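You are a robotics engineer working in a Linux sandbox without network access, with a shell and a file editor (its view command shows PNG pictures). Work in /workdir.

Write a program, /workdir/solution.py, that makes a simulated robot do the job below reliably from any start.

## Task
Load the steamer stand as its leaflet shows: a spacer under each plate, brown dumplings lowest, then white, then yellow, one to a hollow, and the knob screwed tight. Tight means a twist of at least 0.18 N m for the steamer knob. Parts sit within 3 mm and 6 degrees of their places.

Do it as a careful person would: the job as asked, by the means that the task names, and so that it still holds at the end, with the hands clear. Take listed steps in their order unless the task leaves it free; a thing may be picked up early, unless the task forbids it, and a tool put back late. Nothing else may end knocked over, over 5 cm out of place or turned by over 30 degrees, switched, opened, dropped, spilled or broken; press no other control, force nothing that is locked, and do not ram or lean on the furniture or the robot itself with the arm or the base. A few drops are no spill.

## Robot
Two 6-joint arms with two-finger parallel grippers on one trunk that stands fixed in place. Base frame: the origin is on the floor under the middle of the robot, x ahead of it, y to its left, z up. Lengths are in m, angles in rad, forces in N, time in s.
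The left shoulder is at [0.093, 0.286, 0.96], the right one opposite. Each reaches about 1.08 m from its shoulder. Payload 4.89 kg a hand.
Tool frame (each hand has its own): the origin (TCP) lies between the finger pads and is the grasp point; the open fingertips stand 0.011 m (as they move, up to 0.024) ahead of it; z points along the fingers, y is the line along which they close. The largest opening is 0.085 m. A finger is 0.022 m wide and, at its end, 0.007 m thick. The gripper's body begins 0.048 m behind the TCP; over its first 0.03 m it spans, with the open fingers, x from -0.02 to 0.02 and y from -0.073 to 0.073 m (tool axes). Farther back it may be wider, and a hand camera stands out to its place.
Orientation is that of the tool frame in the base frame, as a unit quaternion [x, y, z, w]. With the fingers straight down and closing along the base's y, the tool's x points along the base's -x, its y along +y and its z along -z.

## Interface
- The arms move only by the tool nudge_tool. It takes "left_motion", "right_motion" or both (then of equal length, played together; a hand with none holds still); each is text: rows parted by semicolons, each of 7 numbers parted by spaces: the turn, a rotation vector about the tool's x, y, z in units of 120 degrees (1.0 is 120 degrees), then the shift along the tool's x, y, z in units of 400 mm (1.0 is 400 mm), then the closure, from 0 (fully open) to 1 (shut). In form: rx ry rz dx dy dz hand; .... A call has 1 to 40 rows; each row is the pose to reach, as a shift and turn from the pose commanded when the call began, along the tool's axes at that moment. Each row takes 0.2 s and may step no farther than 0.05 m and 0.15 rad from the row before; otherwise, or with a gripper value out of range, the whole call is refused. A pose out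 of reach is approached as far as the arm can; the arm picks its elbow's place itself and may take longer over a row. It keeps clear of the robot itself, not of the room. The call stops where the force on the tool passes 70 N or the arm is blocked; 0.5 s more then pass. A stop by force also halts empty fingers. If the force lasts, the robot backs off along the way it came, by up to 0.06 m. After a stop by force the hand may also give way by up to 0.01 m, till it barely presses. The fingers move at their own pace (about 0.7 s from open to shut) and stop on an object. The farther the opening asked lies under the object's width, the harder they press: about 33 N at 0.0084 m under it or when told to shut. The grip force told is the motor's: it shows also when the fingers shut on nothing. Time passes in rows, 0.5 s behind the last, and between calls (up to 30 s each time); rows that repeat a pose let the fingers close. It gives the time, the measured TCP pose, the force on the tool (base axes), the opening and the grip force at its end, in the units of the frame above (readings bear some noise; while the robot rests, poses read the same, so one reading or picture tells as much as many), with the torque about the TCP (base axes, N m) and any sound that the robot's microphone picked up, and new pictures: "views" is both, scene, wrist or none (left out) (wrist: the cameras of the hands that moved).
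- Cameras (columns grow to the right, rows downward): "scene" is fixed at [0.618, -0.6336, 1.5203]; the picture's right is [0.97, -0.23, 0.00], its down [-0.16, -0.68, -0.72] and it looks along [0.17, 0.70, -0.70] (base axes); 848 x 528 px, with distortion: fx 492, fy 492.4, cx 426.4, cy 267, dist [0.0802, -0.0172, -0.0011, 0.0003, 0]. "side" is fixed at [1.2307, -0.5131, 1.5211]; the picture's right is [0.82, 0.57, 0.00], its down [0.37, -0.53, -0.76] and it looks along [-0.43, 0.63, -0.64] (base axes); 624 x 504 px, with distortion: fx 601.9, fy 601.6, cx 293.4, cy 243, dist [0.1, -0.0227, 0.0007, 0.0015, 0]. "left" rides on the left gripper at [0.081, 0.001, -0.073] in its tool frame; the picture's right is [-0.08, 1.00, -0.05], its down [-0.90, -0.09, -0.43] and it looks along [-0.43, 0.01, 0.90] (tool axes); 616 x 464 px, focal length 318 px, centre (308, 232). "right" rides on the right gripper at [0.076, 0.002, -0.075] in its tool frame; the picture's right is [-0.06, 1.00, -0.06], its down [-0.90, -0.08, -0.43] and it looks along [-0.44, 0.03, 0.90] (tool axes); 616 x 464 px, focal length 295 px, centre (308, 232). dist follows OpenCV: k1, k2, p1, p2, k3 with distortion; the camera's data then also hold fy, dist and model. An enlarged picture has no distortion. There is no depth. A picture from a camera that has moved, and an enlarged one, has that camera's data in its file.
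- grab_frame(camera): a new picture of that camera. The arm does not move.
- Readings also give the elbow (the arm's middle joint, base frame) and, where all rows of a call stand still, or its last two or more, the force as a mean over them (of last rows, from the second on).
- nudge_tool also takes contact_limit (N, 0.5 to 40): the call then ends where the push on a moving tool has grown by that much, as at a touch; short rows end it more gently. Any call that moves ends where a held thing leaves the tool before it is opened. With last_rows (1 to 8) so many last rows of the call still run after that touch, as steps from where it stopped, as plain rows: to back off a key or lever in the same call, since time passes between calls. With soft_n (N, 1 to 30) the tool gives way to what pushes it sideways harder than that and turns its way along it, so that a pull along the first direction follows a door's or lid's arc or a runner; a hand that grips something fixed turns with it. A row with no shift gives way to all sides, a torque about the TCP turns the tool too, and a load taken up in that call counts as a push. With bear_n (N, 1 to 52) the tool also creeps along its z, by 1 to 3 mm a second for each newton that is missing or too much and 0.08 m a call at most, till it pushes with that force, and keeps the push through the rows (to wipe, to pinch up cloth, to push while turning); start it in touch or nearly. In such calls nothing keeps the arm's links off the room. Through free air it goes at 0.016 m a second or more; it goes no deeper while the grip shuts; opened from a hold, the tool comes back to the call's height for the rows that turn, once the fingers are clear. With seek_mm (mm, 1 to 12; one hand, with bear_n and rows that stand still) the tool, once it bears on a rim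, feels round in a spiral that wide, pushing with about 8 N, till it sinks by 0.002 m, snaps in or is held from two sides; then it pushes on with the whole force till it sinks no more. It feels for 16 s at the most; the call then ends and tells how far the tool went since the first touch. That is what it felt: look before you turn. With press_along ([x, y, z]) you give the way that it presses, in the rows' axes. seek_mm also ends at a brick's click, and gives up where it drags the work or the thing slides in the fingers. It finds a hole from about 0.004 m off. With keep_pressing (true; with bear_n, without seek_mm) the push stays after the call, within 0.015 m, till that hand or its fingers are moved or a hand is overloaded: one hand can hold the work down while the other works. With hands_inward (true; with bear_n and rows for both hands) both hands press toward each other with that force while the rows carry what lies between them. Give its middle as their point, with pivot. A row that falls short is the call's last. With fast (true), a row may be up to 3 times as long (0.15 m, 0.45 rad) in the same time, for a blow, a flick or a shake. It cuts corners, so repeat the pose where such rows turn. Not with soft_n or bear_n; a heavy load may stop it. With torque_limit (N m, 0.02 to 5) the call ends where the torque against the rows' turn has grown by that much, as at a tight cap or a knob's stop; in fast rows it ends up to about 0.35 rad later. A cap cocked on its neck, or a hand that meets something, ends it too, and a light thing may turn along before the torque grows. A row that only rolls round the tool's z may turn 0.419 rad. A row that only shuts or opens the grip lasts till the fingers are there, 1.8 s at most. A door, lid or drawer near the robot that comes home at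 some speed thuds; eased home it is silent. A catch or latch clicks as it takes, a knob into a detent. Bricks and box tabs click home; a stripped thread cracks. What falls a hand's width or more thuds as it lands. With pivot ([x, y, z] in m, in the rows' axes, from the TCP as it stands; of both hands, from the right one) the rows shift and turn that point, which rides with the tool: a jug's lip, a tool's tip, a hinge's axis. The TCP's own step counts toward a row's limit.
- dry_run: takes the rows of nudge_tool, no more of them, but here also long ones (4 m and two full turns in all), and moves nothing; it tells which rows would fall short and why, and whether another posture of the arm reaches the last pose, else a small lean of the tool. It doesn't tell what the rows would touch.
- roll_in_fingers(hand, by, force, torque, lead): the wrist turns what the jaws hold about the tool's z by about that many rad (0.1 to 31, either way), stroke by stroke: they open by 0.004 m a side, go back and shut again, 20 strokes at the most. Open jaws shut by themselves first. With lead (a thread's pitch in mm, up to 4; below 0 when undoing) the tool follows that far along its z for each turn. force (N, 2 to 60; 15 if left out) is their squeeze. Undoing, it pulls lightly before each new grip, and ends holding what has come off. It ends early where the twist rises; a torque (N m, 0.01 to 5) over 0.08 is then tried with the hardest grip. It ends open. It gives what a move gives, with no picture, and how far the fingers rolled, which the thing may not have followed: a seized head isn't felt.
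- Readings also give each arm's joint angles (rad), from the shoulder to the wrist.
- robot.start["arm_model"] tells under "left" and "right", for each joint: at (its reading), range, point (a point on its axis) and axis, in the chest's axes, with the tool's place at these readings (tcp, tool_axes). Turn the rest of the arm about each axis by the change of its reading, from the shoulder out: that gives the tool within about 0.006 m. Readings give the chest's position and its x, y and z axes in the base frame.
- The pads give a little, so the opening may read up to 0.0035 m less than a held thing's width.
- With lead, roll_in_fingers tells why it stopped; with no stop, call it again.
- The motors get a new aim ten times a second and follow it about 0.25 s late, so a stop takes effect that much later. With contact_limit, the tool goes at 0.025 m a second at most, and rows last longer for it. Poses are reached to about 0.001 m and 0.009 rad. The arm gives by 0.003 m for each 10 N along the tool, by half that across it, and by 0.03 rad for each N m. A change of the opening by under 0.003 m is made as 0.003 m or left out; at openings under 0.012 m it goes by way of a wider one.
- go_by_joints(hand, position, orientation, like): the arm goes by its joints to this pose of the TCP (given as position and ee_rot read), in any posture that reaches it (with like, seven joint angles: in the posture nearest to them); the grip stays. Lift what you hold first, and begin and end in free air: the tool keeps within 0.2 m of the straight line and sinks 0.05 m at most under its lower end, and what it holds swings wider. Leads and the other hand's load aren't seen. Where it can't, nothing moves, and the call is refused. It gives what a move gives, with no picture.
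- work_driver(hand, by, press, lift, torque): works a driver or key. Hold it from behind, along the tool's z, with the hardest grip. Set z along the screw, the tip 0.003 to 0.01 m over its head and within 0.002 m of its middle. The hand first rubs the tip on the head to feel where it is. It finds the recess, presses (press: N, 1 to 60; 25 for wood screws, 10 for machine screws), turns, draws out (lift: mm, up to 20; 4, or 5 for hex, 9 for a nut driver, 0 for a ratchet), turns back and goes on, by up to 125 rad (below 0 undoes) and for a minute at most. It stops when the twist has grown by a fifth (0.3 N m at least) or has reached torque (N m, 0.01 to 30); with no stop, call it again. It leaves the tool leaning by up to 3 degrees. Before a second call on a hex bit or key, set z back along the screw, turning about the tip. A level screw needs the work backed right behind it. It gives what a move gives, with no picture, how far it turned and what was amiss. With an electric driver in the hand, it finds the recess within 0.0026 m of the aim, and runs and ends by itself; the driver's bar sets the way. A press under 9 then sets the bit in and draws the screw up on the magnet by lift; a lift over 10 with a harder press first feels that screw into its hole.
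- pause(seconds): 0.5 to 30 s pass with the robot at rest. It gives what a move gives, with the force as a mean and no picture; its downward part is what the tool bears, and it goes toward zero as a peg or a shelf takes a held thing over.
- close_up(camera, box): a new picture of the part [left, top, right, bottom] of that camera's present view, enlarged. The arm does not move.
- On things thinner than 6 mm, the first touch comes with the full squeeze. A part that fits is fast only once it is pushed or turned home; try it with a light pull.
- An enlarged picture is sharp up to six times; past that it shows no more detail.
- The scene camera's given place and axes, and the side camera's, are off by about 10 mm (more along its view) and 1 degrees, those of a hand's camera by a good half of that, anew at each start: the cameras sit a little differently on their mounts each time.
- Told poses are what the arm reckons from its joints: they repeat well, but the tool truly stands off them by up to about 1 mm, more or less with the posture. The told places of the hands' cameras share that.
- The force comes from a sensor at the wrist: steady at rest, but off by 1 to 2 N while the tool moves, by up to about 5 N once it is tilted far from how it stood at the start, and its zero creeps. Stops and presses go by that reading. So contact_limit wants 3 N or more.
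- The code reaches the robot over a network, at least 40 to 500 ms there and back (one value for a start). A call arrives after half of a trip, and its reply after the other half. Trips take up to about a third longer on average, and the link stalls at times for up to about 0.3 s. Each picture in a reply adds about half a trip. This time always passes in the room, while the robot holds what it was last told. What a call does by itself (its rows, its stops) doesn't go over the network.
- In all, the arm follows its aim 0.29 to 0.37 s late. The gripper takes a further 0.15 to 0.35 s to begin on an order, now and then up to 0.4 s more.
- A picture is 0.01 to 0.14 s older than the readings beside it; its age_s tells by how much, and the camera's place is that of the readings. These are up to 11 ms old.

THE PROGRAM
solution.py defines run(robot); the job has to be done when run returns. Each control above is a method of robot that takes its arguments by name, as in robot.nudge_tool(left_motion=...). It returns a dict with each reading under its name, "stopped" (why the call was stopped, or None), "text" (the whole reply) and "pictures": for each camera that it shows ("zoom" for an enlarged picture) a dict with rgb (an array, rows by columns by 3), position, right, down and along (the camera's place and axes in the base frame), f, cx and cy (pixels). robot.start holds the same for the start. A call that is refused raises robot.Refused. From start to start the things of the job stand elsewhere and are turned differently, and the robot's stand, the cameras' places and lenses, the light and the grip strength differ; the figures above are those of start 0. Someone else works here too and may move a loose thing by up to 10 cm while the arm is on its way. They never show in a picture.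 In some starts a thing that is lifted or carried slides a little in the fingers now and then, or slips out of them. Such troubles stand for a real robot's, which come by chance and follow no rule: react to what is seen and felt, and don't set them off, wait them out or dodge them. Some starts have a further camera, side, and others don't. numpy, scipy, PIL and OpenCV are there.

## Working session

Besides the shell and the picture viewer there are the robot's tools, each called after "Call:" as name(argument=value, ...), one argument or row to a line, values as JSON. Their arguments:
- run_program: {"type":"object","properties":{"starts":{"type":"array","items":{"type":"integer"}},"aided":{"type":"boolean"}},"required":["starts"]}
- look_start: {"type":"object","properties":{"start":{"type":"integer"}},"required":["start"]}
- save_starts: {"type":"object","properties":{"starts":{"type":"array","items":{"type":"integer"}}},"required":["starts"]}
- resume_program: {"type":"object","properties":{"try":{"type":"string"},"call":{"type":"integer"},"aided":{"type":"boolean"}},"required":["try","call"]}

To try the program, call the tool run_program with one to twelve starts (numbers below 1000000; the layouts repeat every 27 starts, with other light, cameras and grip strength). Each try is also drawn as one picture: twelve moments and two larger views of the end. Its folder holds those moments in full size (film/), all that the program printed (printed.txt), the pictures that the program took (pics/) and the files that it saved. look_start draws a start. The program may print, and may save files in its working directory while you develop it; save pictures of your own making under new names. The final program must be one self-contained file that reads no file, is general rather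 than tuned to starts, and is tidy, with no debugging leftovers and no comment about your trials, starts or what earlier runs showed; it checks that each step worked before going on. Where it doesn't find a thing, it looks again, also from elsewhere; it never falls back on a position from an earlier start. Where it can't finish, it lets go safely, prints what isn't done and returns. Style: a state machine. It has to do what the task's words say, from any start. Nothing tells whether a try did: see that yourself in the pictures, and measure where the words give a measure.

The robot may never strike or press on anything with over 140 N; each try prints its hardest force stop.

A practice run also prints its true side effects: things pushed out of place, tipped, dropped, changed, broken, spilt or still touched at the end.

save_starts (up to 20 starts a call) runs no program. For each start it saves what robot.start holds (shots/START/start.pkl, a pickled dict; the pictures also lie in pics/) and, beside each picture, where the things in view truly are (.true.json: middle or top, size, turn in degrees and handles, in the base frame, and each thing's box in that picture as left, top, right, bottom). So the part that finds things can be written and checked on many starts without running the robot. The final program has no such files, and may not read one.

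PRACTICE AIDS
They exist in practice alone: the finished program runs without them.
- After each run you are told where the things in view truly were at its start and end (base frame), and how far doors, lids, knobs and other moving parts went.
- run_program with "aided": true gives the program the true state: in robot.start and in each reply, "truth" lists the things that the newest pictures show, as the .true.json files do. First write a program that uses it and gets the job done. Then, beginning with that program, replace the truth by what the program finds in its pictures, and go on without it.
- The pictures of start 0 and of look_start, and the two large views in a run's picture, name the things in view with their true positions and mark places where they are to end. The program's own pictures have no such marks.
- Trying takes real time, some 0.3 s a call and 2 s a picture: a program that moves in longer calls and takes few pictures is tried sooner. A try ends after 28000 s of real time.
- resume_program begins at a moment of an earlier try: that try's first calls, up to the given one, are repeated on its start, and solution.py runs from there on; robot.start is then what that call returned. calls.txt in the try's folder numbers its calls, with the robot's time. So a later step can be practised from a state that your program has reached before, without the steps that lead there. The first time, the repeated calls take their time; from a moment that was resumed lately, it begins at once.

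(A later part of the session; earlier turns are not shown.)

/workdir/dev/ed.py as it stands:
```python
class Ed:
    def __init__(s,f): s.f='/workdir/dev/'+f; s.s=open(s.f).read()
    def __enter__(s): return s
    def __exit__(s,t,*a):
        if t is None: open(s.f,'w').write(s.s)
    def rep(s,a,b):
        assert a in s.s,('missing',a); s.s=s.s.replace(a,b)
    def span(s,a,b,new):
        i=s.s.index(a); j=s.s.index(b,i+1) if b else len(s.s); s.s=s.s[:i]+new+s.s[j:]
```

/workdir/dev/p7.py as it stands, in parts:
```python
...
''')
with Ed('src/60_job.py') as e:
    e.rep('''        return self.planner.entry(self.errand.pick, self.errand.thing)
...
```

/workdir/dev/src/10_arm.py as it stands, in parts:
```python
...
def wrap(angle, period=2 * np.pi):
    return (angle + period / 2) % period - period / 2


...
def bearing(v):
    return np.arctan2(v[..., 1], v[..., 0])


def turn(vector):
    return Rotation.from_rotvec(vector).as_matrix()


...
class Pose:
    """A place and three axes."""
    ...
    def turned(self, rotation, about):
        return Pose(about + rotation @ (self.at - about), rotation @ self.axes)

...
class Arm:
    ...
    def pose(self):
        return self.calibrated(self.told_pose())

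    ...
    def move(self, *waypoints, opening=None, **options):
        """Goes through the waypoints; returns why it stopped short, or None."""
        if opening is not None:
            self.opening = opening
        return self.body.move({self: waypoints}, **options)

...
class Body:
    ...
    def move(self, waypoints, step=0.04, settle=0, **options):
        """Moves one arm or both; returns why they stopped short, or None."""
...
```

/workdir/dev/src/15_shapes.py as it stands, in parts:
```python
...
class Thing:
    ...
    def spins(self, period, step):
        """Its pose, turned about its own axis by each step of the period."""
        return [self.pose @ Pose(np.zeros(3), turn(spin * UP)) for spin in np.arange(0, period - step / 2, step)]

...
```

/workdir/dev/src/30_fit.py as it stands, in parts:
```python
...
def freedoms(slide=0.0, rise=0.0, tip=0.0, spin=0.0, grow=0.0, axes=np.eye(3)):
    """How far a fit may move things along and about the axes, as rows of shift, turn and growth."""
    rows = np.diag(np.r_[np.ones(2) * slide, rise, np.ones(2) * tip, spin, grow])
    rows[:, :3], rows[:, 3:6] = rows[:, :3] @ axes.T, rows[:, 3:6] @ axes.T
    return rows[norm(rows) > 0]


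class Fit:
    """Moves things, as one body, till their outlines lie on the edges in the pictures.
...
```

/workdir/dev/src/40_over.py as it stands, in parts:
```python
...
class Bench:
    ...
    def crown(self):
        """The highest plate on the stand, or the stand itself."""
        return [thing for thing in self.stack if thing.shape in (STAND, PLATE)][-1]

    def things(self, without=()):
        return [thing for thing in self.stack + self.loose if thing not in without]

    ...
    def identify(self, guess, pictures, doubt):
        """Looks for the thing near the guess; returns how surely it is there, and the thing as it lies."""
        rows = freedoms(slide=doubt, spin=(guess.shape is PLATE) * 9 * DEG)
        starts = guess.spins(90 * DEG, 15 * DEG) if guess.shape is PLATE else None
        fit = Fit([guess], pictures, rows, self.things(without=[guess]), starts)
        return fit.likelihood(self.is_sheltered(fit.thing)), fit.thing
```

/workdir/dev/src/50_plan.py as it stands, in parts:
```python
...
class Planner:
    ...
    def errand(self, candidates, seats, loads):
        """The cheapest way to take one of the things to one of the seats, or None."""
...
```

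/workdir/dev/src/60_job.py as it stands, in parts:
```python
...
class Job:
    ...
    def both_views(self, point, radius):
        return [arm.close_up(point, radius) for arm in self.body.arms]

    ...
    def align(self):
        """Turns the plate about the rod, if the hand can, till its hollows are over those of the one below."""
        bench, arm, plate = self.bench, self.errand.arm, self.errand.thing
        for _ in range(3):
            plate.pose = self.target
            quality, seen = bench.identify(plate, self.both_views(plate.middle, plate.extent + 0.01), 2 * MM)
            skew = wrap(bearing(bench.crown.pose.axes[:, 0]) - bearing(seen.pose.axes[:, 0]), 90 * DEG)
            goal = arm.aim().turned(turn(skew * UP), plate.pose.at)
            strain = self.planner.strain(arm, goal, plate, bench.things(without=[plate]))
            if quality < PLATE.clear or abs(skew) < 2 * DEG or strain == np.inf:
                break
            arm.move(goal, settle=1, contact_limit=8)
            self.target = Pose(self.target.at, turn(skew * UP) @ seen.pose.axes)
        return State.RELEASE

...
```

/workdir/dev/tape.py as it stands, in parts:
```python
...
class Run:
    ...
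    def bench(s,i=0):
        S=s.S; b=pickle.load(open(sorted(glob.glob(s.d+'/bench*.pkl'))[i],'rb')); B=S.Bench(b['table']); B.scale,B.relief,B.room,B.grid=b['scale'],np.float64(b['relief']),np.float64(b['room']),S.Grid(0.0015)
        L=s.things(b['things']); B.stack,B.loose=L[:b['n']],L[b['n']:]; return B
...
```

```bash
cd /workdir/dev; cat src/50_plan.py; cat build.sh
```

```text
# ---------------------------------------------------------------- planning

HOVER = 0.06
ELBOW_ROOM = 0.07
FINGER_PLAY = 5 * MM
HOLLOW_DEPTH = 9.4 * MM
OVERREACH = 1.1 * MM
WELL_SEATED = 2 * MM
ANY_LEAN = np.array([0, 15, -15, 28, -28, 36, -37, 45, -45, -52, -58]) * DEG


@dataclasses.dataclass
class Errand:
    """One arm takes a thing to one of the seats, which are on the stand if it loads, else on the table.

    If it slides, the thing is not lifted.
    """
    arm: Arm
    thing: Thing
    pick: Pose
    seats: list
    loads: bool
    slides: bool = False


def loading_leans(shape):
    """The leans of the hand against the thing's axis at which it can be loaded, best first."""
    if shape.soft:
        return np.array([0, 8, -8, 16, -16, 24, -24, 32]) * DEG
    return np.array([0] if shape is KNOB else [38, 35, 43]) * DEG


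def grips(thing, leans):
    """Poses of the tool on the thing, each with a name for its kind and a cost.

    The leans count from the thing's axis, or from the vertical if it lies.
    """
    bite = 9 * MM

    def pinching(point, axes):
        return Pose(point - axes[:, 2] * (fingertip(thing.width) - bite), axes)

    if thing.lies:
        for skew in np.arange(0, 360, 22.5 if thing.shape.soft else 90) * DEG:
            yaw = bearing(thing.pose.axis) + skew
            across = heading(yaw + 90 * DEG)
            centre = thing.waist + across * (thing.span(across).mean() - thing.waist @ across)
            for lean, rise in itertools.product(leans, np.array([0, 3, 6]) * MM):
                yield (pinching(centre + rise * UP, attitude(yaw, lean)), (thing, lean, skew, rise),
                       2 * rise / MM + 40 * abs(np.sin(skew)))
        return
    for lean, (rank, height) in itertools.product(leans, enumerate(thing.shape.grips * thing.scale)):
        corner = 0.011 * abs(np.sin(lean))
        tips = max(height, corner + 2.5 * MM) if thing.shape.soft else height + corner
        grip = pinching(UP * (tips + bite * np.cos(lean)), attitude(0, lean))
        for pose in thing.spins(2 * np.pi, (15 if thing.shape.soft else 10) * DEG):
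            yield pose @ grip, (lean, height), (15 if thing.shape.soft else 6) * abs(lean - leans[0]) + 8 * rank


def raised(pose, thing, floor):
    """The tool's pose, raised as far as keeps the fingertips, shut on the thing, off that level."""
    tips = pose.map(np.array([(side * 0.011, 0, fingertip(thing.width)) for side in (1, -1)]))
    return pose.shifted(UP * max(floor + 1.5 * MM - tips[:, 2].min(), 0))


class Planner:
    """Chooses grips, places and routes at which the arms keep clear of everything known.

    failed: the picks that ended in a setback; others are preferred to them.
    """

    def __init__(self, body, bench):
        self.body, self.bench, self.failed = body, bench, []

    def clearances(self, balls, things, from_above=True):
        """How far the balls keep from the ground and from each thing near them."""
        points, radii, bench = balls[:, :3], balls[:, 3], self.bench
        ground = bench.table + np.minimum(bench.relief[bench.grid.index(points)], 0.32)
        gaps = [np.min(points[:, 2] - radii - ground)]
        middles = np.reshape([thing.middle for thing in things], (-1, 3))
        for thing, middle, distances in zip(things, middles, cdist(middles[:, :2], points[:, :2])):
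            near = np.maximum(distances, points[:, 2] - middle[2]) - radii < thing.extent + 0.02
            if near.any():
                passing = np.maximum(points[near], (-np.inf, -np.inf, from_above * thing.waist[2]))
                gaps.append(np.min(thing.distance(passing) - radii[near]))
        return np.array(gaps)

    def way_out(self, pick, thing):
        """The shift that draws the hand and the thing out from under the plates; none if it lies open."""
        way = unit(cross(pick.axes[:, 1], UP))
        way *= np.sign(way @ (thing.middle - self.bench.stand.middle))
        return self.bench.is_sheltered(thing) * (0.06 * way + 3 * MM * UP)

    def strain(self, arm, pose, thing, things, rise=HOVER, from_above=True):
        """The cost of having the hand at this pose, opened round the thing; infinite where it cannot be."""
        if pose.axis[2] > -0.5 or not (arm.reaches(pose) and arm.reaches(pose.shifted(rise * UP))):
            return np.inf
        gap = thing.width + 2 * FINGER_PLAY
        ahead = pose.shifted(pose.axis * (fingertip(thing.width) - fingertip(gap)))
        gaps = self.clearances(arm.balls(ahead, gap), things, from_above) / MM
        if gaps.min() < 0.5:
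            return np.inf
        yaw = bearing(-pose.axes[:, 0])
        return np.sum(np.maximum(8 - gaps, 0) ** 2) / 6 + 1.2 * abs(wrap(yaw - arm.azimuth(pose)))

    def picks(self, arm, thing, leans, things):
        """The grips that the arm can take: (cost, pose, kind of grip)."""
        bench, sheltered = self.bench, self.bench.is_sheltered(thing)
        in_hollow = thing.shape.soft and bench.crown.shape is PLATE and bench.is_on_stand(thing)
        for pose, kind, cost in grips(thing, leans) if norm(level(thing.middle - arm.base)) < 1.12 else ():
            if sheltered:
                pose, strain = self.reach_under(arm, pose, thing, things)
            else:
                pose = raised(pose, thing, bench.hollows()[0, 2] + HOLLOW_DEPTH * thing.scale) if in_hollow else pose
                strain = self.strain(arm, pose, thing, things)
            if strain < np.inf:
                yield cost + strain + 6 * sum(norm(pose.at - pick.at) < 0.01 and pose.axes[:, 0] @ pick.axes[:, 0] > 0.9
                                              for pick in self.failed), pose, kind

    def reach_under(self, arm, pose, thing, things):
        """The grip on a thing under the plates, less deep if need be, and its strain."""
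        way = self.way_out(pose, thing)
        if not self.bench.is_sheltered(thing.at_pose(thing.pose.shifted(way))):
            for shortfall in (0, 4, 7):
                pick = pose.shifted(shortfall * MM * unit(way))
                strain = 3 * shortfall + self.strain(arm, pick, thing, things, from_above=False)
                if strain < np.inf:
                    return pick, strain + self.strain(arm, pick.shifted(way), thing, things)
        return pose, np.inf

    def set_down(self, errand, hold, target):
        """The tool's pose that has the held thing at the target pose, and the pose it comes down from."""
        thing, pose = errand.thing.at_pose(target), target @ hold.inverse()
        floor = thing.lowest + (errand.loads and thing.shape.soft) * HOLLOW_DEPTH * thing.scale
        over_rod = errand.loads and not thing.shape.soft
        pose = raised(pose.shifted(0.4 * MM * UP - over_rod * OVERREACH * level(pose.axis)), thing, floor)
        return pose, pose.shifted(UP * (self.bench.stand.top[2] + 8 * MM - target.at[2] if over_rod else 0.04))

    def placing(self, errand, hold):
        """The best pose for the held thing on one of its seats, with its cost.

        A plate goes in line with the one below, and a thing that is set aside goes upright, as far as the hand can.
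        """
        thing, crown = errand.thing, self.bench.crown
        things, best = self.bench.things(without=[thing]), (np.inf, None)
        if errand.loads:
            level_axes = crown.pose.righted().axes
            choices = ([(level_axes, 90, 0), (level_axes, 10, 20)] if thing.shape is crown.shape
                       else [(level_axes, 15, 0)])
        else:
            choices = [(turn(-np.sign(hold.axis[0]) * tilt * DEG * hold.axes[1]), 15, tilt)
                       for tilt in (0, 12, 25, 40, 60, 75, 88, 105) if thing.shape.radius < 0.03 or not tilt]
            choices += [((errand.pick @ hold).axes, 15, 120)]
        for axes, step, extra in choices:
            resting = Pose(-UP * thing.at_pose(Pose(np.zeros(3), axes)).lowest, axes)
            for seat, spin in itertools.product(errand.seats, np.arange(0, 360, step) * DEG):
                target = Pose(seat, turn(spin * UP)) @ resting
                pose, above = self.set_down(errand, hold, target)
                cost = extra + self.strain(errand.arm, pose, thing, things, above.at[2] + 0.02 - pose.at[2])
                if cost < best[0]:
                    best = cost, target
            if best[1]:
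                break
        return best

    def errand(self, candidates, seats, loads):
        """The cheapest way to take one of the things to one of the seats, or None."""
        options = []
        for arm, thing in itertools.product(self.body.arms, candidates):
            leans = loading_leans(thing.shape) if loads else ANY_LEAN
            stretch = 12 * norm(level(thing.middle - arm.base))
            options += [(cost + stretch, kind, Errand(arm, thing, pose, seats, loads))
                        for cost, pose, kind in self.picks(arm, thing, leans, self.bench.things(without=[thing]))]
        least, best, placings = np.inf, None, {}
        for cost, kind, errand in sorted(options, key=lambda option: option[0]):
            if cost >= least:
                break
            key = errand.arm, errand.pick if errand.thing.shape is PLATE and loads else kind
            if key not in placings:
                placings[key] = self.placing(errand, errand.pick.inverse() @ errand.thing.pose)[0]
            if cost + placings[key] < least:
                least, best = cost + placings[key], errand
        return best

    def free_spots(self, radius, things):
        """Places on the bare table with that much room about them."""
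        bench = self.bench
        spots = np.array([(x, y, bench.table) for x in np.arange(0.5, 1, 0.015) for y in np.arange(-0.6, 0.5, 0.015)])
        free = bench.room[bench.grid.index(spots)] > radius
        for thing in things:
            free &= norm(level(spots - thing.middle)) > radius + thing.radius + 0.06 * (thing.shape is STAND)
        return spots[free]

    def can_pick(self, arm, thing, things):
        return any(True for _ in self.picks(arm, thing, loading_leans(thing.shape), things))

    def loaded_stand(self, spot):
        """The stand and its highest plate, as they will be at that spot."""
        scale = self.bench.scale
        top_seat = spot + UP * scale * (COLLAR_HEIGHT + 3 * SPACER.height + 2 * PLATE.height)
        return [Thing(STAND, Pose(spot), scale), Thing(PLATE, Pose(top_seat), scale)]

    def stand_errand(self):
        """Moves the stand, or clears its place, if the arms can load it elsewhere with less handling; else None."""
        bench, stand, arms = self.bench, self.bench.stand, self.body.arms
        room = PLATE.radius * bench.scale + 0.012

        def awkwardness(arm, thing):
            plumb = thing.shape not in (SPACER, PLATE)
            if norm(level(thing.middle - arm.base)) > (0.99 if plumb else 1.05):
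                return np.ones(len(spots))
            return np.interp(norm(level(spots - arm.base)), (0.84, 0.89) if plumb else (0.88, 1.06), (0, 1))

        def in_the_way(thing):
            return elsewhere & (norm(level(spots - thing.middle)) < room + thing.radius)

        def hemmed_in(thing, k):
            things = bench.things(without=[stand, thing]) + self.loaded_stand(spots[k])
            return not in_the_way(thing)[k] and not any(self.can_pick(arm, thing, things) for arm in arms)

        spots = np.vstack([stand.pose.at, self.free_spots(room, [t for t in bench.loose if t.shape is PLATE])])
        elsewhere = np.arange(len(spots)) > 0
        reach = np.min([norm(level(spots - arm.base)) for arm in arms], 0)
        to_edge = bench.grid.distance_to(bench.room < 0)[bench.grid.index(spots)]
        costs = 50 * (reach > 0.865) + 2 * norm(spots - spots[0]) + 0.6 * elsewhere + 6 * np.maximum(0.2 - to_edge, 0)
        for thing in bench.loose:
            costs += np.maximum(np.min([awkwardness(arm, thing) for arm in arms], 0), in_the_way(thing))
        options = [(costs[k] + sum((4 if thing.shape.soft else 1) * hemmed_in(thing, k) for thing in bench.loose), k)
                   for k in spread_out(spots, costs, 0.04, 10)]
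        for _, k in sorted(options):
            hindrances = [thing for thing in bench.loose if in_the_way(thing)[k] or (not k and hemmed_in(thing, k))]
            if hindrances or not k:
                errand = next(filter(None, (self.aside_errand(thing, spots[k]) for thing in hindrances)), None)
            else:
                errand = self.errand([stand], [spots[k]], loads=False)
            if errand or not k:
                return errand
        return None

    def aside_errand(self, thing, stand_spot, shunned=()):
        """Sets the thing down, away from the shunned ones, where it can be taken for a stand at that spot.

        Returns None if that cannot be done.
        """
        arms, things = self.body.arms, self.bench.things(without=[thing]) + self.loaded_stand(stand_spot)
        loader = min(arms, key=lambda arm: norm(stand_spot - arm.base))
        spots = self.free_spots(thing.radius + 0.025, things)
        for other in shunned:
            spots = spots[norm(level(spots - other.middle)) > thing.radius + ELBOW_ROOM + 0.01]
        costs = norm(spots - thing.middle) + sum(
            (8 if arm is loader else 2) * np.maximum(norm(level(spots - arm.base)) - 0.86, 0) for arm in arms)
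        for k in spread_out(spots, costs, 0.05, 12):
            if self.can_pick(loader, thing.at_pose(Pose(spots[k])), things):
                errand = self.errand([thing], [spots[k]], loads=False)
                if errand:
                    return errand
        return None

    def sliding_errand(self):
        """Slides a dumpling to the middle of its hollow; None if all lie well that can be reached."""
        for thing, seat in itertools.product(self.bench.open_dumplings(), self.bench.hollows()):
            errand = WELL_SEATED < norm(seat - thing.pose.at) < 10 * MM and self.errand([thing], [seat], loads=True)
            if errand:
                return dataclasses.replace(errand, slides=True)
        return None

    def next_errand(self):
        """Loads the next thing, or else stands it up, brings it into reach or takes a neighbour out of its way."""
        bench, shape = self.bench, self.bench.still_to_load()[0]
        strays = [thing for thing in bench.loose if bench.is_on_stand(thing)]
        candidates = strays[:1] or [thing for thing in bench.loose if thing.shape is shape]
        if not candidates:
            raise Setback(f"no loose {shape.name} is seen")
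        ready = [thing for thing in candidates if thing.shape is shape and not thing.lies]
        by_way_of_table = len(strays) > (0 if shape is WHITE else 1)
        errand = None if by_way_of_table else self.errand(ready, bench.seats(), loads=True)
        for thing in candidates:
            errand = errand or self.aside_errand(thing, bench.stand.pose.at)
        gaps = {thing: min(norm(level(thing.middle - wanted.middle)) for wanted in candidates) - thing.radius
                for thing in bench.loose if thing not in candidates}
        for thing in sorted(gaps, key=gaps.get):
            if gaps[thing] < ELBOW_ROOM:
                errand = errand or self.aside_errand(thing, bench.stand.pose.at, candidates)
        if not errand:
            raise Setback(f"no arm can take a {candidates[0].shape.name}")
        return errand

    def viewpoints(self, arm, thing, spot):
        """Poses of the hand from which its camera sees that spot of the thing at a slant, from several sides."""
        bench, poses = self.bench, []
        away = 0.14 if thing is bench.stand else 0.11 if bench.is_sheltered(thing) else 0.075
        for yaw in bearing(spot - arm.base) + np.linspace(-130, 130, 5 if away < 0.1 else 7) * DEG:
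            for height in np.arange(0.08, 0.3, 0.025):
                lean = np.arctan2(away, height) - 24 * DEG
                pose = arm.within_reach(Pose(spot + height * UP - away * heading(yaw), attitude(yaw, lean)))
                if self.clearances(arm.balls(pose, FULL_GAP), bench.things()).min() > 0.018:
                    poses.append(pose)
                    break
        return [pose for pose in poses if not bench.is_sheltered(thing)
                or level(spot - bench.stand.middle) @ (pose.at - bench.stand.middle) > 0.03 * away]

    def route(self, arm, goal, load=None, without=()):
        """Waypoints to the goal at the least height that is clear; load is the held thing in the tool's frame."""
        start, things = arm.pose(), self.bench.things(without)
        cargo = load.hull() if load else np.zeros((0, 3))

        def clear(pose):
            balls = np.r_[arm.balls(pose, max(arm.gap(), arm.opening)), np.c_[pose.map(cargo), np.zeros(len(cargo))]]
            return self.clearances(balls, things).min() > 15 * MM

        for height in max(start.at[2], goal.at[2]) + np.arange(0, 0.32, 0.016):
            ends = start.at_height(height), goal.at_height(height)
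            if height > self.bench.table + 0.33 or all(map(clear, arm.path(ends, 0.02, ends[0]))):
                break
        return [ends[0], ends[0], ends[1], ends[1], goal]


def spread_out(spots, costs, apart, count):
    """The indices of the cheapest spots that lie at least so far apart."""
    chosen = []
    for k in np.argsort(costs):
        if len(chosen) < count and all(norm(spots[k] - spots[other]) > apart for other in chosen):
            chosen.append(k)
    return chosen
#!/bin/bash
cd /workdir/dev
if [ "$1" = final ]; then cat src/*.py > ../solution.py; else cat src/*.py hook.py hook2.py "$@" > ../solution.py; fi
python -m py_compile ../solution.py && wc -l ../solution.py
```

```bash
cd /workdir/dev; cat src/40_over.py
```

```text
# ---------------------------------------------------------------- finding things on the table

class Overview:
    """Several pictures laid over each other as seen from above."""

    def __init__(self, pictures, table):
        self.pictures, self.table, self.grid = pictures, table, Grid(1.5 * MM)
        self.table_colours = [np.median(log_colours(p.rgb)[table_mask(p, table)], 0) for p in pictures]
        self.weights = []
        for picture in pictures:
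            ground = picture.on_level(pixel_grid(picture)[2::4, 2::4], table)
            nearness = np.exp(-(norm(ground - picture.pose.at) / 0.45) ** 3)
            weight = nearness * visible(ground.reshape(-1, 3), picture, []).reshape(nearness.shape)
            self.weights.append(cv2.erode(weight.astype(np.float32), np.ones((5, 5)), borderValue=0))

    def table_colour(self, arm):
        return np.median([colour for colour, p in zip(self.table_colours, self.pictures) if p.arm is arm], 0)

    @functools.lru_cache(4)
    def blend(self, height, feature=lambda logs: logs):
        """The weighted mean of a feature of the pictures, on the level so high over the table."""
        total, weights = 0, 0.01
        for picture, colour, weight in zip(self.pictures, self.table_colours, self.weights):
            layer = np.dstack([log_colours(picture.rgb) - colour, cv2.resize(weight, picture.rgb.shape[1::-1])])
            flat = self.grid.from_above(picture, layer, self.table + height)
            total += np.atleast_3d(feature(flat[..., :3])) * flat[..., 3:]
            weights += flat[..., 3:]
        return np.squeeze(total / weights)

    def ring_votes(self, edges, radius):
        """How well a circle of that radius about each cell lies on the edges."""
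        steps = np.arange(-np.ceil(radius / self.grid.cell) - 3, np.ceil(radius / self.grid.cell) + 4)
        offsets = steps + 1j * steps[:, None]
        ring = np.exp(-(np.abs(offsets) - radius / self.grid.cell) ** 2)
        kernel = ring / ring.sum() * np.exp(2j * np.angle(offsets))
        return sum(cv2.filter2D(part(edges).copy(), -1, part(kernel).copy()) for part in (np.real, np.imag))

    def peaks(self, votes, apart, count):
        """The places of the best cells, best first."""
        best = votes >= ndimage.maximum_filter(votes, 2 * int(apart / self.grid.cell) + 1)
        return self.grid.places[best][np.argsort(-votes[best])[:count]]

    def nearest_pictures(self, point, things):
        showing = [picture for picture in self.pictures if visible(point[None], picture, things)[0]]
        return sorted(showing, key=lambda picture: norm(picture.pose.at - point))[:5]

    def scale(self):
        """The size of the set against its nominal one, by the rims of the plates."""
        rims = self.blend(12 * MM, edge_field)
        sizes = np.arange(0.85, 1.15, 0.014)
        votes = (self.ring_votes(rims, size * PLATE.radius) for size in sizes)
        return sizes[np.argmax([v[self.grid.index(self.peaks(v, 0.06, 3))].sum() for v in votes])]

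    def votes(self, shape, scale, lift=0.0, fallen=False):
        """How much each cell looks like the middle of such a thing, so high over the table."""
        height, *radii = MM * scale * np.array({
            STAND: (4, 67.5), PLATE: (12, 78), SPACER: (10, 11) if fallen else (24, 10, 4.6),
            KNOB: (15 if fallen else 28, 15.2)}.get(shape, (16, 17.6)))
        edges = self.blend(lift + height, edge_field)
        votes = np.mean([self.ring_votes(edges, radius) for radius in radii], 0)
        if fallen or shape.tone is not STEEL:
            colours = self.blend(lift + height)
            if shape is KNOB:
                colours = colours - cv2.GaussianBlur(np.minimum(colours.mean(2), 0.2), (0, 0), 25)[..., None]
            spot, about = (cv2.GaussianBlur(likeness(colours, shape.tone), (0, 0), share * radii[0] / self.grid.cell)
                           for share in (0.35, 1.5))
            votes += 0.9 * (spot - about)
        return votes

    def rough_dumplings(self, scale):
        """The twelve likeliest dumplings, told apart by their rank in green over blue."""
        places = self.peaks(np.max([self.votes(shape, scale) for shape in DUMPLINGS], 0), WHITE.radius, 12)
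        colours = cv2.blur(self.blend(16 * MM * scale), (7, 7))[self.grid.index(places)]
        return [Thing((WHITE, BROWN, YELLOW)[rank // 4], Pose((*places[k], self.table + LEAF_HEIGHT)), scale)
                for rank, k in enumerate(np.argsort(tones(colours)[:, 2]))]

    def tones_seen(self, arm, things):
        """The tone that each shape among the things has in that arm's camera."""
        samples = {}
        for thing, picture in itertools.product(things, self.pictures):
            if picture.arm is arm and picture.shows(thing.middle, 10):
                logs = colours_of(thing, picture, [other for other in things if other is not thing])
                samples.setdefault(thing.shape, []).extend(tones(logs))
        return {shape: np.median(values, 0) for shape, values in samples.items() if len(values) > 200}

    def surfaces(self):
        """Where the table lies bare, and where the tray's leaf is."""
        def bare(logs):
            hue = cv2.blur(np.diff(logs), (3, 3))
            return (norm(hue) < 0.105) & (logs.mean(2) < 0.6)

        def leaf(logs):
            return tones(logs) @ (0, -1.5, 1) > 0.25

        tray = np.zeros(self.grid.size[::-1], np.uint8)
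        green = largest_patch(self.blend(4 * MM, leaf) > 0.5)
        if green.any():
            corners = cv2.boxPoints(cv2.minAreaRect(cv2.findNonZero(green.astype(np.uint8))))
            cv2.fillConvexPoly(tray, np.round(corners).astype(np.int32), 1)
        return largest_patch(self.blend(0, bare) > 0.4), tray > 0


def largest_patch(mask):
    labels, count = ndimage.label(cv2.medianBlur(mask.astype(np.uint8), 5))
    return labels == 1 + np.argmax(np.bincount(labels.ravel())[1:]) if count else labels > 0


LOADING_ORDER = [shape for dumpling in DUMPLINGS for shape in (SPACER, PLATE, *[dumpling] * 4)] + [KNOB]
LEAF_HEIGHT, TRAY_HEIGHT, TRAY_BORDER = 4 * MM, 9 * MM, 24 * MM
CLEARLY_SEEN, SEEN = 0.47, 0.33
SEAT_TOLERANCE = 2.6 * MM


def all_directions(count):
    return [np.sqrt(1 - z * z) * heading(2.4 * k) + z * UP for k, z in enumerate(np.linspace(1, -1, count))]


class Bench:
    """What is known of the table: the stand with what is on it (stack), and the loose things.

    doubtful: the loose things of which it is not sure how they lie.
    """

    def __init__(self, table):
        self.table, self.scale, self.stack, self.loose, self.doubtful = table, None, [], [], set()
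        self.grid = self.relief = self.room = None

    @property
    def stand(self):
        return self.stack[0]

    @property
    def crown(self):
        """The highest plate on the stand, or the stand itself."""
        return [thing for thing in self.stack if thing.shape in (STAND, PLATE)][-1]

    def things(self, without=()):
        return [thing for thing in self.stack + self.loose if thing not in without]

    def is_on_stand(self, thing):
        return norm(level(thing.middle - self.stand.middle)) < self.crown.radius

    def is_sheltered(self, thing):
        """Whether it lies under the plates on the stand, wholly or in part."""
        return (thing.middle[2] < self.crown.lowest and thing.shape not in (STAND, PLATE)
                and norm(level(thing.middle - self.stand.middle)) < self.crown.radius + thing.radius)

    def is_on_rod(self, thing):
        return norm(level(thing.middle - self.stand.middle)) < 5 * MM

    def still_to_load(self):
        shapes = list(LOADING_ORDER)
        for thing in self.stack[1:]:
            shapes.remove(thing.shape)
        return shapes

    def is_hidden(self, thing, eye):
        return any(other.hides(thing.top[None] - 5 * MM * UP, eye)[0] for other in self.things(without=[thing]))

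    def open_dumplings(self):
        return [thing for thing in self.stack if thing.shape.soft and thing.lowest > self.crown.lowest]

    def hollows(self):
        return self.crown.pose.map(HOLLOWS * self.scale)

    def seats(self):
        """Where the foot of the next thing may go."""
        if self.still_to_load()[0].soft:
            return [seat for seat in self.hollows() if all(norm(t.pose.at - seat) > 10 * MM for t in self.stack)]
        height = COLLAR_HEIGHT * self.scale + sum(t.height for t in self.stack if t.shape in (SPACER, PLATE))
        return [self.stand.pose.at + height * UP]

    def next_seated(self):
        return [Thing(self.still_to_load()[0], Pose(seat, self.crown.pose.axes), self.scale) for seat in self.seats()]

    def take_stock(self, pictures, expected=()):
        """Adds to the stack what the pictures show on the next seats, up to the knob.

        A white dumpling counts only where one is expected, since one that fell there may be any way up.
        """
        while len(self.still_to_load()) > 1:
            for guess in self.next_seated():
                quality, seen = self.identify(guess, pictures, 2 * MM)
                offset = norm(seen.pose.at - guess.pose.at)
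                if any(norm(thing.middle - guess.middle) < 10 * MM for thing in expected):
                    quality, offset = quality + 0.1, offset - guess.shape.soft * 2.5 * MM
                elif guess.shape is WHITE:
                    continue
                if quality > guess.shape.clear and offset < SEAT_TOLERANCE:
                    self.stack.append(seen if seen.shape.soft else seen.at_pose(Pose(guess.pose.at, seen.pose.axes)))
                    break
            else:
                return

    def recount(self, pictures):
        """Takes stock, and makes sure again of the dumplings that lie open."""
        self.loose = []
        self.take_stock(pictures)
        open_ones = self.open_dumplings()
        self.stack = self.things(without=open_ones)
        self.take_stock(pictures, open_ones)

    def knob_on_rod(self, pictures):
        """The knob as the pictures show it on the rod, however far it is screwed down; or None."""
        if self.still_to_load() != [KNOB]:
            return None
        guess = Thing(KNOB, Pose(self.seats()[0] + 4 * MM * UP), self.scale)
        fit = Fit([guess], pictures, freedoms(slide=3 * MM, rise=6 * MM), self.stack)
        return fit.thing if fit.quality > CLEARLY_SEEN else None

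    def follow_stand(self, pictures, newest=()):
        """Fits the stack anew near where it was, with the newest things on it; returns whether it is there."""
        stack, rows = [*self.stack, *newest], freedoms(slide=6 * MM, spin=(self.crown.shape is PLATE) * 6 * DEG)
        fit = Fit(stack, pictures, rows, self.things(without=stack))
        if fit.quality > STAND.clear:
            for thing, seen in zip(stack, fit.things):
                thing.pose = seen.pose
        return fit.quality > STAND.clear

    def ground(self, point):
        """The height of the table or the tray's leaf under the point."""
        cell = self.grid.index(point)
        return self.table + (self.room[cell] >= 0) * min(self.relief[cell], LEAF_HEIGHT * self.scale)

    def floor(self, point, things):
        """The lowest level at which something may rest at the point, among these things."""
        heights = {STAND: 6 * MM, PLATE: 3 * MM}
        return max([self.ground(point)] + [
            thing.pose.at[2] + heights[thing.shape] * self.scale for thing in things if thing.shape in heights
            and thing.pose.at[2] < point[2] and norm(level(point - thing.middle)) < 0.9 * thing.radius])

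    def survey(self, overview):
        """Finds the things that are still to be loaded."""
        knob = self.knob_on_rod(overview.nearest_pictures(self.stand.top, []))
        self.grid, self.loose, self.doubtful = overview.grid, [knob] if knob else [], set()
        bare, leaf = overview.surfaces()
        for find, shape in itertools.product((self.find_loose, self.find_fallen), (PLATE, *DUMPLINGS, SPACER, KNOB)):
            if self.missing(shape) > 0:
                self.chart(bare, leaf)
                find(overview, shape)
        self.chart(bare, leaf)

    def chart(self, bare, leaf):
        """Maps how high the tray and what stands behind the free table rise, and how far they are."""
        distance_to = self.grid.distance_to
        tray = distance_to(leaf) < TRAY_BORDER * self.scale
        known = bare | tray | self.covered_by(self.things(), 4 * MM)
        known = distance_to(distance_to(known) > 0.03) > 0.03
        holes, _ = ndimage.label(~known)
        known |= np.bincount(holes.ravel())[holes] * self.grid.cell ** 2 < 0.03
        self.relief = (3 * distance_to(known) * (self.grid.places[..., 0] > 0.8)
                       + self.scale * np.where(leaf, LEAF_HEIGHT, tray * TRAY_HEIGHT))
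        self.room = distance_to(tray | ~known) - distance_to(known)

    def find_stand(self, overview):
        """Finds the stack anywhere on the table, be the next plate on it or not."""
        first, self.scale = not self.stack, self.scale or overview.scale()
        known = self.stack or [Thing(STAND, Pose(UP * self.table), self.scale)]
        stacks, fits = [(known, known[0] if first else self.crown)], []
        if self.still_to_load()[0] is PLATE:
            stacks += [(known + [plate], plate) for plate in self.next_seated()]
        for stack, crown in stacks:
            votes = overview.votes(crown.shape, self.scale, crown.pose.at[2] - self.table)
            rows = freedoms(slide=6 * MM, spin=(crown.shape is PLATE) * 9 * DEG, grow=first * 0.02)
            starts = stack[0].spins(90 * DEG, (15 if crown.shape is PLATE else 90) * DEG)
            for place in overview.peaks(votes, 0.04, 3):
                shift = np.r_[place - crown.pose.at[:2], 0]
                fits.append(Fit(stack, overview.nearest_pictures(crown.middle + shift, []), rows,
                                starts=[start.shifted(shift) for start in starts]))
        best = max(fits, key=lambda fit: fit.quality)
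        if best.quality < SEEN:
            raise Setback("the stand is not seen")
        self.stack, self.scale = best.things[:len(known)], best.thing.scale

    def missing(self, shape):
        return self.still_to_load().count(shape) - sum(thing.shape is shape for thing in self.loose)

    def vacant(self, point):
        """Whether no known thing is at the point. Of a plate, only the hub counts."""
        return all(norm(thing.middle - point) > 0.022 if thing.shape is PLATE else thing.distance(point) > 3 * MM
                   for thing in self.things())

    def guesses(self, overview, shape, region, lift=0.0, fallen=False):
        """The thing, upright, at each vacant place of the region that looks like it; the likeliest first."""
        votes = overview.votes(shape, self.scale, lift, fallen) * region
        for place in overview.peaks(votes, shape.radius, 50):
            guess = Thing(shape, Pose((*place, self.ground(place) + lift)), self.scale)
            if region[self.grid.index(place)] and self.vacant(guess.middle):
                yield guess

    def covered_by(self, things, margin=0.0):
        return np.any([self.grid.within(thing.radius + margin, thing.middle) for thing in things], 0)

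    def find_loose(self, overview, shape):
        """Adds the things of that shape which are clearly seen to stand on the table or the tray."""
        region = (self.room > -0.02 - 1.5 * shape.radius) & ~self.covered_by(self.things())
        for guess in itertools.islice(self.guesses(overview, shape, region), self.missing(shape) + 6):
            quality, seen = self.identify(guess, overview.nearest_pictures(guess.middle, self.stack), 8 * MM)
            if quality > CLEARLY_SEEN and self.vacant(seen.middle):
                self.loose.append(seen)
            if not self.missing(shape):
                break

    def find_fallen(self, overview, shape):
        """Adds, as doubtful, whatever may be one of the missing things, however it lies on the table or the stand."""
        on_stand, found = self.covered_by([self.crown]), []
        on_table = (self.room > -0.02 - 1.5 * shape.radius) & ~on_stand
        for region, lift in ((on_table, 0.0), (on_stand, self.crown.pose.at[2] + 8 * MM - self.table)):
            for guess in itertools.islice(self.guesses(overview, shape, region, lift, fallen=True), 5):
                pictures = overview.nearest_pictures(guess.top, self.stack)[:4]
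                found += [self.identify_fallen(guess, pictures), self.identify(guess, pictures, 8 * MM)]
        self.add_doubtful(found)

    def find_sheltered(self, pictures, shape):
        """Adds, as doubtful, whatever may be one of the missing things under the plates on the stand."""
        found = []
        for radius, step in ((0.052, 30), (0.078, 20)):
            for spoke in heading(np.arange(0, 360, step) * DEG):
                guess = Thing(shape, Pose(self.stand.pose.at + self.scale * radius * spoke + 4 * MM * UP), self.scale)
                showing = [picture for picture in pictures if visible(guess.middle[None], picture, self.stack)[0]
                           and (picture.pose.at - self.stand.middle) @ spoke > 0]
                found.append(self.identify_fallen(guess, showing))
        self.add_doubtful(found)

    def add_doubtful(self, sightings):
        for quality, seen in sorted(sightings, key=lambda sighting: -sighting[0]):
            if self.missing(seen.shape) > -2 and quality > SEEN and self.vacant(seen.middle):
                self.loose.append(seen)
                self.doubtful.add(seen)

    def scrutinise(self, guess, pictures):
        """Tells from close-ups how surely the thing is there, and how it stands or lies."""
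        others = self.things(without=[guess])
        quality, seen = self.identify_fallen(guess, pictures, rivals=5)
        floor = self.floor(seen.middle, others)
        if guess.shape is WHITE and quality > CLEARLY_SEEN:
            seen = find_flat(seen, pictures, others, floor)
            if seen.lies:
                return quality, seen
        standing = self.identify(guess.at_pose(Pose(level(guess.middle) + UP * floor)), pictures, 10 * MM)
        return max((quality, seen), (standing[0] + 0.06, standing[1]), key=lambda sighting: sighting[0])

    def identify_fallen(self, guess, pictures, rivals=1):
        """Like identify, for a thing that may lie any way. So many rivals, of different tilts, are fitted in full."""
        others, poses, sightings = self.things(without=[guess]), [guess.pose], []
        starts = guess.spins(90 * DEG, 15 * DEG) if guess.shape is PLATE else [*map(guess.pointed, all_directions(42))]
        for some in np.array_split(starts, rivals):
            rough = Fit([guess], pictures, freedoms(10 * MM, 6 * MM, 12 * DEG, 12 * DEG), others, list(some)).thing
            poses += [rough.pose, rough.pointed(-rough.pose.axis)]
        for pose in poses:
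            if guess.shape in MAY_BE_UPSIDE_DOWN or pose.axis[2] >= 0:
                rows = freedoms(2.5 * MM, 2.5 * MM, 10 * DEG, 5 * DEG, axes=pose.axes)
                fit = Fit([rough.at_pose(pose)], pictures, rows, others)
                afloat = min(fit.thing.lowest - self.floor(fit.thing.middle, others), 3 * MM)
                quality = fit.likelihood(self.is_sheltered(fit.thing)) - 0.03 * max(abs(afloat) / MM - 1, 0)
                sightings.append((quality, fit.thing))
        return max(sightings, key=lambda sighting: sighting[0])

    def identify(self, guess, pictures, doubt):
        """Looks for the thing near the guess; returns how surely it is there, and the thing as it lies."""
        rows = freedoms(slide=doubt, spin=(guess.shape is PLATE) * 9 * DEG)
        starts = guess.spins(90 * DEG, 15 * DEG) if guess.shape is PLATE else None
        fit = Fit([guess], pictures, rows, self.things(without=[guess]), starts)
        return fit.likelihood(self.is_sheltered(fit.thing)), fit.thing
```

```bash
cd /workdir/dev; python - <<'E'
from ed import *
with Ed('src/60_job.py') as e:
    e.rep("""            quality, seen = bench.identify(plate, self.both_views(plate.middle, plate.extent + 0.01), 2 * MM)
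            skew = wrap(bearing(bench.crown.pose.axes[:, 0]) - bearing(seen.pose.axes[:, 0]), 90 * DEG)
            goal = arm.aim().turned(turn(skew * UP), plate.pose.at)
            strain = self.planner.strain(arm, goal, plate, bench.things(without=[plate]))
            if quality < PLATE.clear or abs(skew) < 2 * DEG or strain == np.inf:
                break
            arm.move(goal, settle=1, contact_limit=8)
            self.target = Pose(self.target.at, turn(skew * UP) @ seen.pose.axes)
""","""            fit = Fit([plate], self.both_views(plate.middle, plate.extent + 0.01),
                      freedoms(2 * MM, MM, 1.5 * DEG, 9 * DEG), others, plate.spins(90 * DEG, 15 * DEG))
            spin = bearing(fit.thing.pose.axes[:, 0])
            skew = wrap(bearing(bench.crown.pose.axes[:, 0]) - spin, 90 * DEG)
            goal = arm.aim().turned(turn(skew * UP), plate.pose.at)
            strain = self.planner.strain(arm, goal, plate, others)
            if fit.quality < PLATE.clear or abs(skew) < 2 * DEG or strain == np.inf:
                break
            arm.move(goal, settle=1, contact_limit=8)
            self.target = Pose(self.target.at, turn((spin + skew) * UP))
""")
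    e.rep("""        bench, arm, plate = self.bench, self.errand.arm, self.errand.thing
        for _ in range(3):
            plate.pose = self.target
""","""        bench, arm, plate = self.bench, self.errand.arm, self.errand.thing
        others = bench.things(without=[plate])
        for _ in range(3):
            plate.pose = self.target
""")
E
cat src/30_fit.py | sed -n 1,210p; ./build.sh
```

```text
# ---------------------------------------------------------------- fitting shapes to pictures

POINTING_ERROR, FAR = 0.002, 0.4


def visible(points, picture, things, padding=0.0):
    """Which points the picture shows, unhidden by the things and by the fingers with that padding on their pads."""
    seen = picture.shows(points, 4)
    for arm, told, gap in picture.hands:
        to_tool = arm.calibrated(told).inverse()
        eye = to_tool.map(picture.pose.at)
        boxes = np.concatenate([finger_boxes(opening) for opening in {gap, max(gap - 2 * padding, 0)}])
        cuts = (boxes - eye)[..., None] / (to_tool.map(points) - eye + 1e-12).T
        enter, leave = cuts.min(1).max(1), cuts.max(1).min(1)
        seen &= ~np.any((enter < leave) & (enter < 0.99) & (leave > 0), 0)
    for thing in things:
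        if seen.any():
            seen[seen] = ~thing.hides(points[seen], picture.pose.at)
    return seen


def colours_of(thing, picture, others):
    """The colours that the picture shows just within the thing's outline, as logarithms against the table's."""
    points = thing.middle + 0.75 * (thing.outline(picture)[0] - thing.middle)
    columns, rows = np.round(picture.project(points[visible(points, picture, others)])).astype(int).T
    return log_colours(cv2.blur(picture.rgb, (3, 3))[rows, columns]) - picture.cast - picture.arm.table_colour


def edge_field(logs):
    """Edges as complex numbers of length up to one, at twice the angle of their normals."""
    smooth = cv2.GaussianBlur(logs, (0, 0), 0.8)
    x, y = (cv2.Sobel(smooth, -1, 1 - k, k, scale=1 / 8) for k in (0, 1))
    xx, yy, xy = (cv2.transform(product, np.ones((1, 3))) for product in (x * x, y * y, x * y))
    return (xx - yy + 2j * xy) * (1 / (xx + yy + 0.05 ** 2))


@functools.lru_cache(24)
def shrunk_edges(picture, shrink):
    small = cv2.resize(picture.rgb, None, fx=shrink, fy=shrink, interpolation=cv2.INTER_AREA)
    return np.pad(edge_field(log_colours(small)), 1)


def freedoms(slide=0.0, rise=0.0, tip=0.0, spin=0.0, grow=0.0, axes=np.eye(3)):
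    """How far a fit may move things along and about the axes, as rows of shift, turn and growth."""
    rows = np.diag(np.r_[np.ones(2) * slide, rise, np.ones(2) * tip, spin, grow])
    rows[:, :3], rows[:, 3:6] = rows[:, :3] @ axes.T, rows[:, 3:6] @ axes.T
    return rows[norm(rows) > 0]


class Fit:
    """Moves things, as one body, till their outlines lie on the edges in the pictures.

    rows: the freedoms; others: things that may hide them; starts: other poses of the first thing to begin from.
    Afterwards, thing is the first of them as fitted, and quality the share of the outlines that was found.
    A close-up from far off has two freedoms of its own, for the way that its camera points.
    """

    def __init__(self, things, pictures, rows, others=(), starts=None):
        far = [p for p in pictures if p.focal * POINTING_ERROR > 1 and norm(things[0].middle - p.pose.at) > FAR]
        rows = np.r_[np.zeros((2 * len(far), 7)), rows]
        self.pointing = {p: np.eye(len(rows), 2, -2 * k) * p.focal * POINTING_ERROR for k, p in enumerate(far)}
        self.pictures, self.rows, self.others = pictures, rows, list(others)
        self.random, self.quality = np.random.default_rng(0), 0.0
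        size = max(thing.extent for thing in things)
        sweeps = norm(rows[:, :3]) + size * (norm(rows[:, 3:6]) + rows[:, 6])
        blur, outcomes = min(sweeps.max() / 4, size / 12, 2.5 * MM), []
        for start in starts or [things[0].pose]:
            self.given = [thing.at_pose(start @ things[0].pose.inverse() @ thing.pose) for thing in things]
            self.values = np.zeros(len(rows))
            outcomes.append((self.search(blur, np.inf), self.given, self.values))
        _, self.given, self.values = max(outcomes, key=lambda outcome: outcome[0])
        density = max((picture.pixels_per_metre(things[0].middle) for picture in pictures), default=1)
        finest = max(things[0].shape.detail, 0.7 / density)
        while blur > 1.5 * finest:
            blur = max(blur / 2.2, finest)
            self.search(blur, 4.5 * blur)
        for reach in (3 * finest, 1.5 * finest):
            self.refine(reach)
        self.things = self.moved()
        self.thing = self.things[0]

    def likelihood(self, shaded):
        """The quality, lessened where the pictures do not show the thing's colour. Steel may mirror any."""
        thing, matches = self.thing, []
        if thing.shape.tone is STEEL:
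            return self.quality
        for picture in self.pictures:
            logs = colours_of(thing, picture, self.others) + 0.4 * shaded
            if len(logs) > 8:
                matches.append(np.median(likeness(logs, picture.arm.tones.get(thing.shape, thing.shape.tone))))
        return self.quality * min(np.median(matches or [0]) / 0.25, 1)

    def moved(self):
        change, pivot = self.values @ self.rows, self.given[0].middle
        return [Thing(thing.shape, thing.pose.turned(turn(change[3:6]), pivot).shifted(change[:3]),
                      thing.scale * (1 + change[6])) for thing in self.given]

    def outlines(self):
        """For each picture: the outline's pixels, its normals, and how the pixels follow the values."""
        things = self.moved()
        for picture in self.pictures:
            points, normals = map(np.concatenate, zip(*(thing.outline(picture) for thing in things)))
            seen = visible(points, picture, things + self.others, things[0].shape.soft * 7 * MM)
            if seen.sum() >= 12:
                points, pixels = points[seen], picture.project(points[seen])
                flow = (self.rows[:, None, :3] + cross(self.rows[:, None, 3:6], points - things[0].middle)
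                        + self.rows[:, None, 6:] * (points - things[0].pose.at))
                slopes = (picture.project(points + 1e-3 * flow) - pixels) / 1e-3
                if picture in self.pointing:
                    pixels += self.values @ self.pointing[picture]
                    slopes += self.pointing[picture][:, None]
                yield picture, picture.pixels_per_metre(points.mean(0)), pixels, normals[seen], slopes

    def search(self, blur, span):
        """A narrowing random search, which moves the outlines by about span at most, for their best
        agreement with the edges at that blur. Returns this agreement."""
        views, count = [], len(self.rows)
        stiffness = np.eye(count)
        for picture, density, pixels, normals, slopes in self.outlines():
            shrink = 0.8 ** np.clip(np.round(np.log(blur * density) / np.log(1.25)), 0, 15)
            some = slice(None, None, len(pixels) // 200 + 1)
            views.append((shrunk_edges(picture, shrink), (pixels[some] + 0.5) * shrink + 1,
                          (normals[some] @ (1, -1j)) ** 2, slopes[:, some] * shrink))
            across = np.sum(slopes * normals, 2) / (density * span)
            stiffness += across @ across.T / (len(pixels) * len(self.pictures))
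        amounts, directions = np.linalg.eigh(stiffness)
        basis = (directions / np.sqrt(amounts)).T
        trials = self.random.uniform(-1, 1, (min(50 * 2 ** count, 1200), count))
        trials[0] = 0
        for scatter in np.geomspace(0.25, 0.02, 3 + count):
            steps = trials @ basis
            scores = -0.5 * norm(self.values + steps) ** 2
            for field, pixels, normals, slopes in views:
                spots = (pixels + np.tensordot(steps, slopes, 1)).astype(int)
                rows, columns = (np.clip(spots[..., 1 - k], 0, field.shape[k] - 1) for k in (0, 1))
                scores += (field[rows, columns] @ normals).real
            best = trials[np.argsort(-scores)[:10]]
            trials = np.repeat(best, 16, 0)
            trials = np.where(self.random.random(trials.shape) < 0.3 / count,
                              self.random.uniform(-1, 1, trials.shape),
                              trials + self.random.normal(0, scatter, trials.shape))
            trials = np.concatenate([best, trials])
        self.values = self.values + best[0] @ basis
        return scores.max() / (20 + sum(len(pixels) for _, pixels, _, _ in views))

    def refine(self, reach):
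        """Draws the outlines to the nearest edges, to a fraction of a pixel."""
        parts = []
        for picture, density, pixels, normals, slopes in self.outlines():
            offsets, strengths = nearest_edges(picture, pixels, normals, max(reach * density, 1.5))
            noise = norm(np.array([0.5, 0.0004 * picture.focal, self.given[0].shape.detail * density]))
            parts.append((np.sum(slopes * normals, 2).T / noise, offsets / noise, strengths))
        if parts:
            slopes, offsets, strengths = map(np.concatenate, zip(*parts))
            step = np.zeros(len(self.values))
            for _ in range(6):
                weighted = slopes.T * 0.3 * strengths / (1 + (offsets - slopes @ step) ** 2 / 2)
                step = np.linalg.solve(weighted @ slopes + np.eye(len(step)), weighted @ offsets - self.values)
            self.values = self.values + step
            self.quality = np.mean(strengths / (1 + (offsets - slopes @ step) ** 4 / 16))


def nearest_edges(picture, pixels, normals, reach):
    """How far along each normal the likeliest edge lies, and how clear it is, from 0 to 1."""
    stride = max(reach / 6, 1)
    steps = np.arange(-np.ceil(reach / stride) - 2, np.ceil(reach / stride) + 3) * stride
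    smooth = cv2.GaussianBlur(picture.rgb.astype(np.float32) + 12, (0, 0), min(0.5 + reach / 6, 1.5) * stride)
    spots = (pixels[:, None] + steps[:, None] * normals[:, None]).astype(np.float32)
    slope = np.stack([cv2.remap(cv2.Sobel(smooth, -1, 1 - k, k, scale=stride / 8), spots, None, cv2.INTER_LINEAR)
                      for k in (0, 1)], -1) @ (1, 1j) * (normals @ (1, -1j))[:, None, None]
    slope /= np.maximum(cv2.remap(smooth, spots, None, cv2.INTER_LINEAR).mean(1, keepdims=True), 1)
    across, along = norm(slope.real), norm(slope.imag)
    before, peak, after = across[:, :-2], across[:, 1:-1], across[:, 2:]
    clear = (peak > np.maximum(before, after)) * peak ** 2 / (peak ** 2 + 4 * along[:, 1:-1] ** 2 + 0.02 ** 2)
    best = np.argmax(clear * peak ** 0.25 * np.exp(-0.5 * (steps[1:-1] / reach) ** 2), 1)
    chosen = np.arange(len(pixels)), best
    return (steps[best + 1] + stride * np.clip(peak_offset(before[chosen], peak[chosen], after[chosen]), -1, 1),
            clear[chosen])


def find_flat(ball, pictures, others, floor):
    """The white dumpling, turned so that its flat foot is where its outlines fall short of circles.

    Where they do not tell, its height over the floor does.
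    """
    grazing, weights = [], []
    for picture in pictures:
        sight, density = unit(ball.waist - picture.pose.at), picture.pixels_per_metre(ball.waist)
        spokes = heading(np.arange(0, 360, 4) * DEG) @ swing(UP, sight).T
        ring = ball.waist + 0.96 * ball.radius * spokes
        pixels = picture.project(ring)
        normals = unit(pixels - picture.project(ball.waist))
        offsets, strengths = nearest_edges(picture, pixels, normals, 2.5 * MM * density)
        weights.append(strengths ** 2 * visible(ring, picture, others))
        terms, dents = np.c_[normals, np.ones(len(ring))], np.zeros(len(ring))
        for _ in range(12):
            weighted = terms.T * weights[-1] / (1 + (dents / np.where(dents < 0, 0.1 * MM, 0.5 * MM)) ** 2)
            circle = terms @ np.linalg.solve(weighted @ terms + 0.1 * np.eye(3), weighted @ offsets)
            dents = (offsets - circle) / density
        limb = ball.waist + (ball.radius + dents[:, None]) * spokes
        grazing.append(limb + np.arange(-10, 11)[:, None, None] * MM * sight)

    def misfit(thing):
        misses = np.abs(thing.distance(np.concatenate(grazing, 1)).min(0)) / MM
        height = abs(thing.lowest - floor + thing.lies * 0.7 * MM) / MM
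        return np.concatenate(weights) @ np.minimum(misses, 1) ** 2 + min(height, 2) ** 2 + 0.5 * thing.pose.tilt

    return min((ball.at_pose(ball.pointed(direction)) for direction in all_directions(800)), key=misfit)
2270 ../solution.py
```

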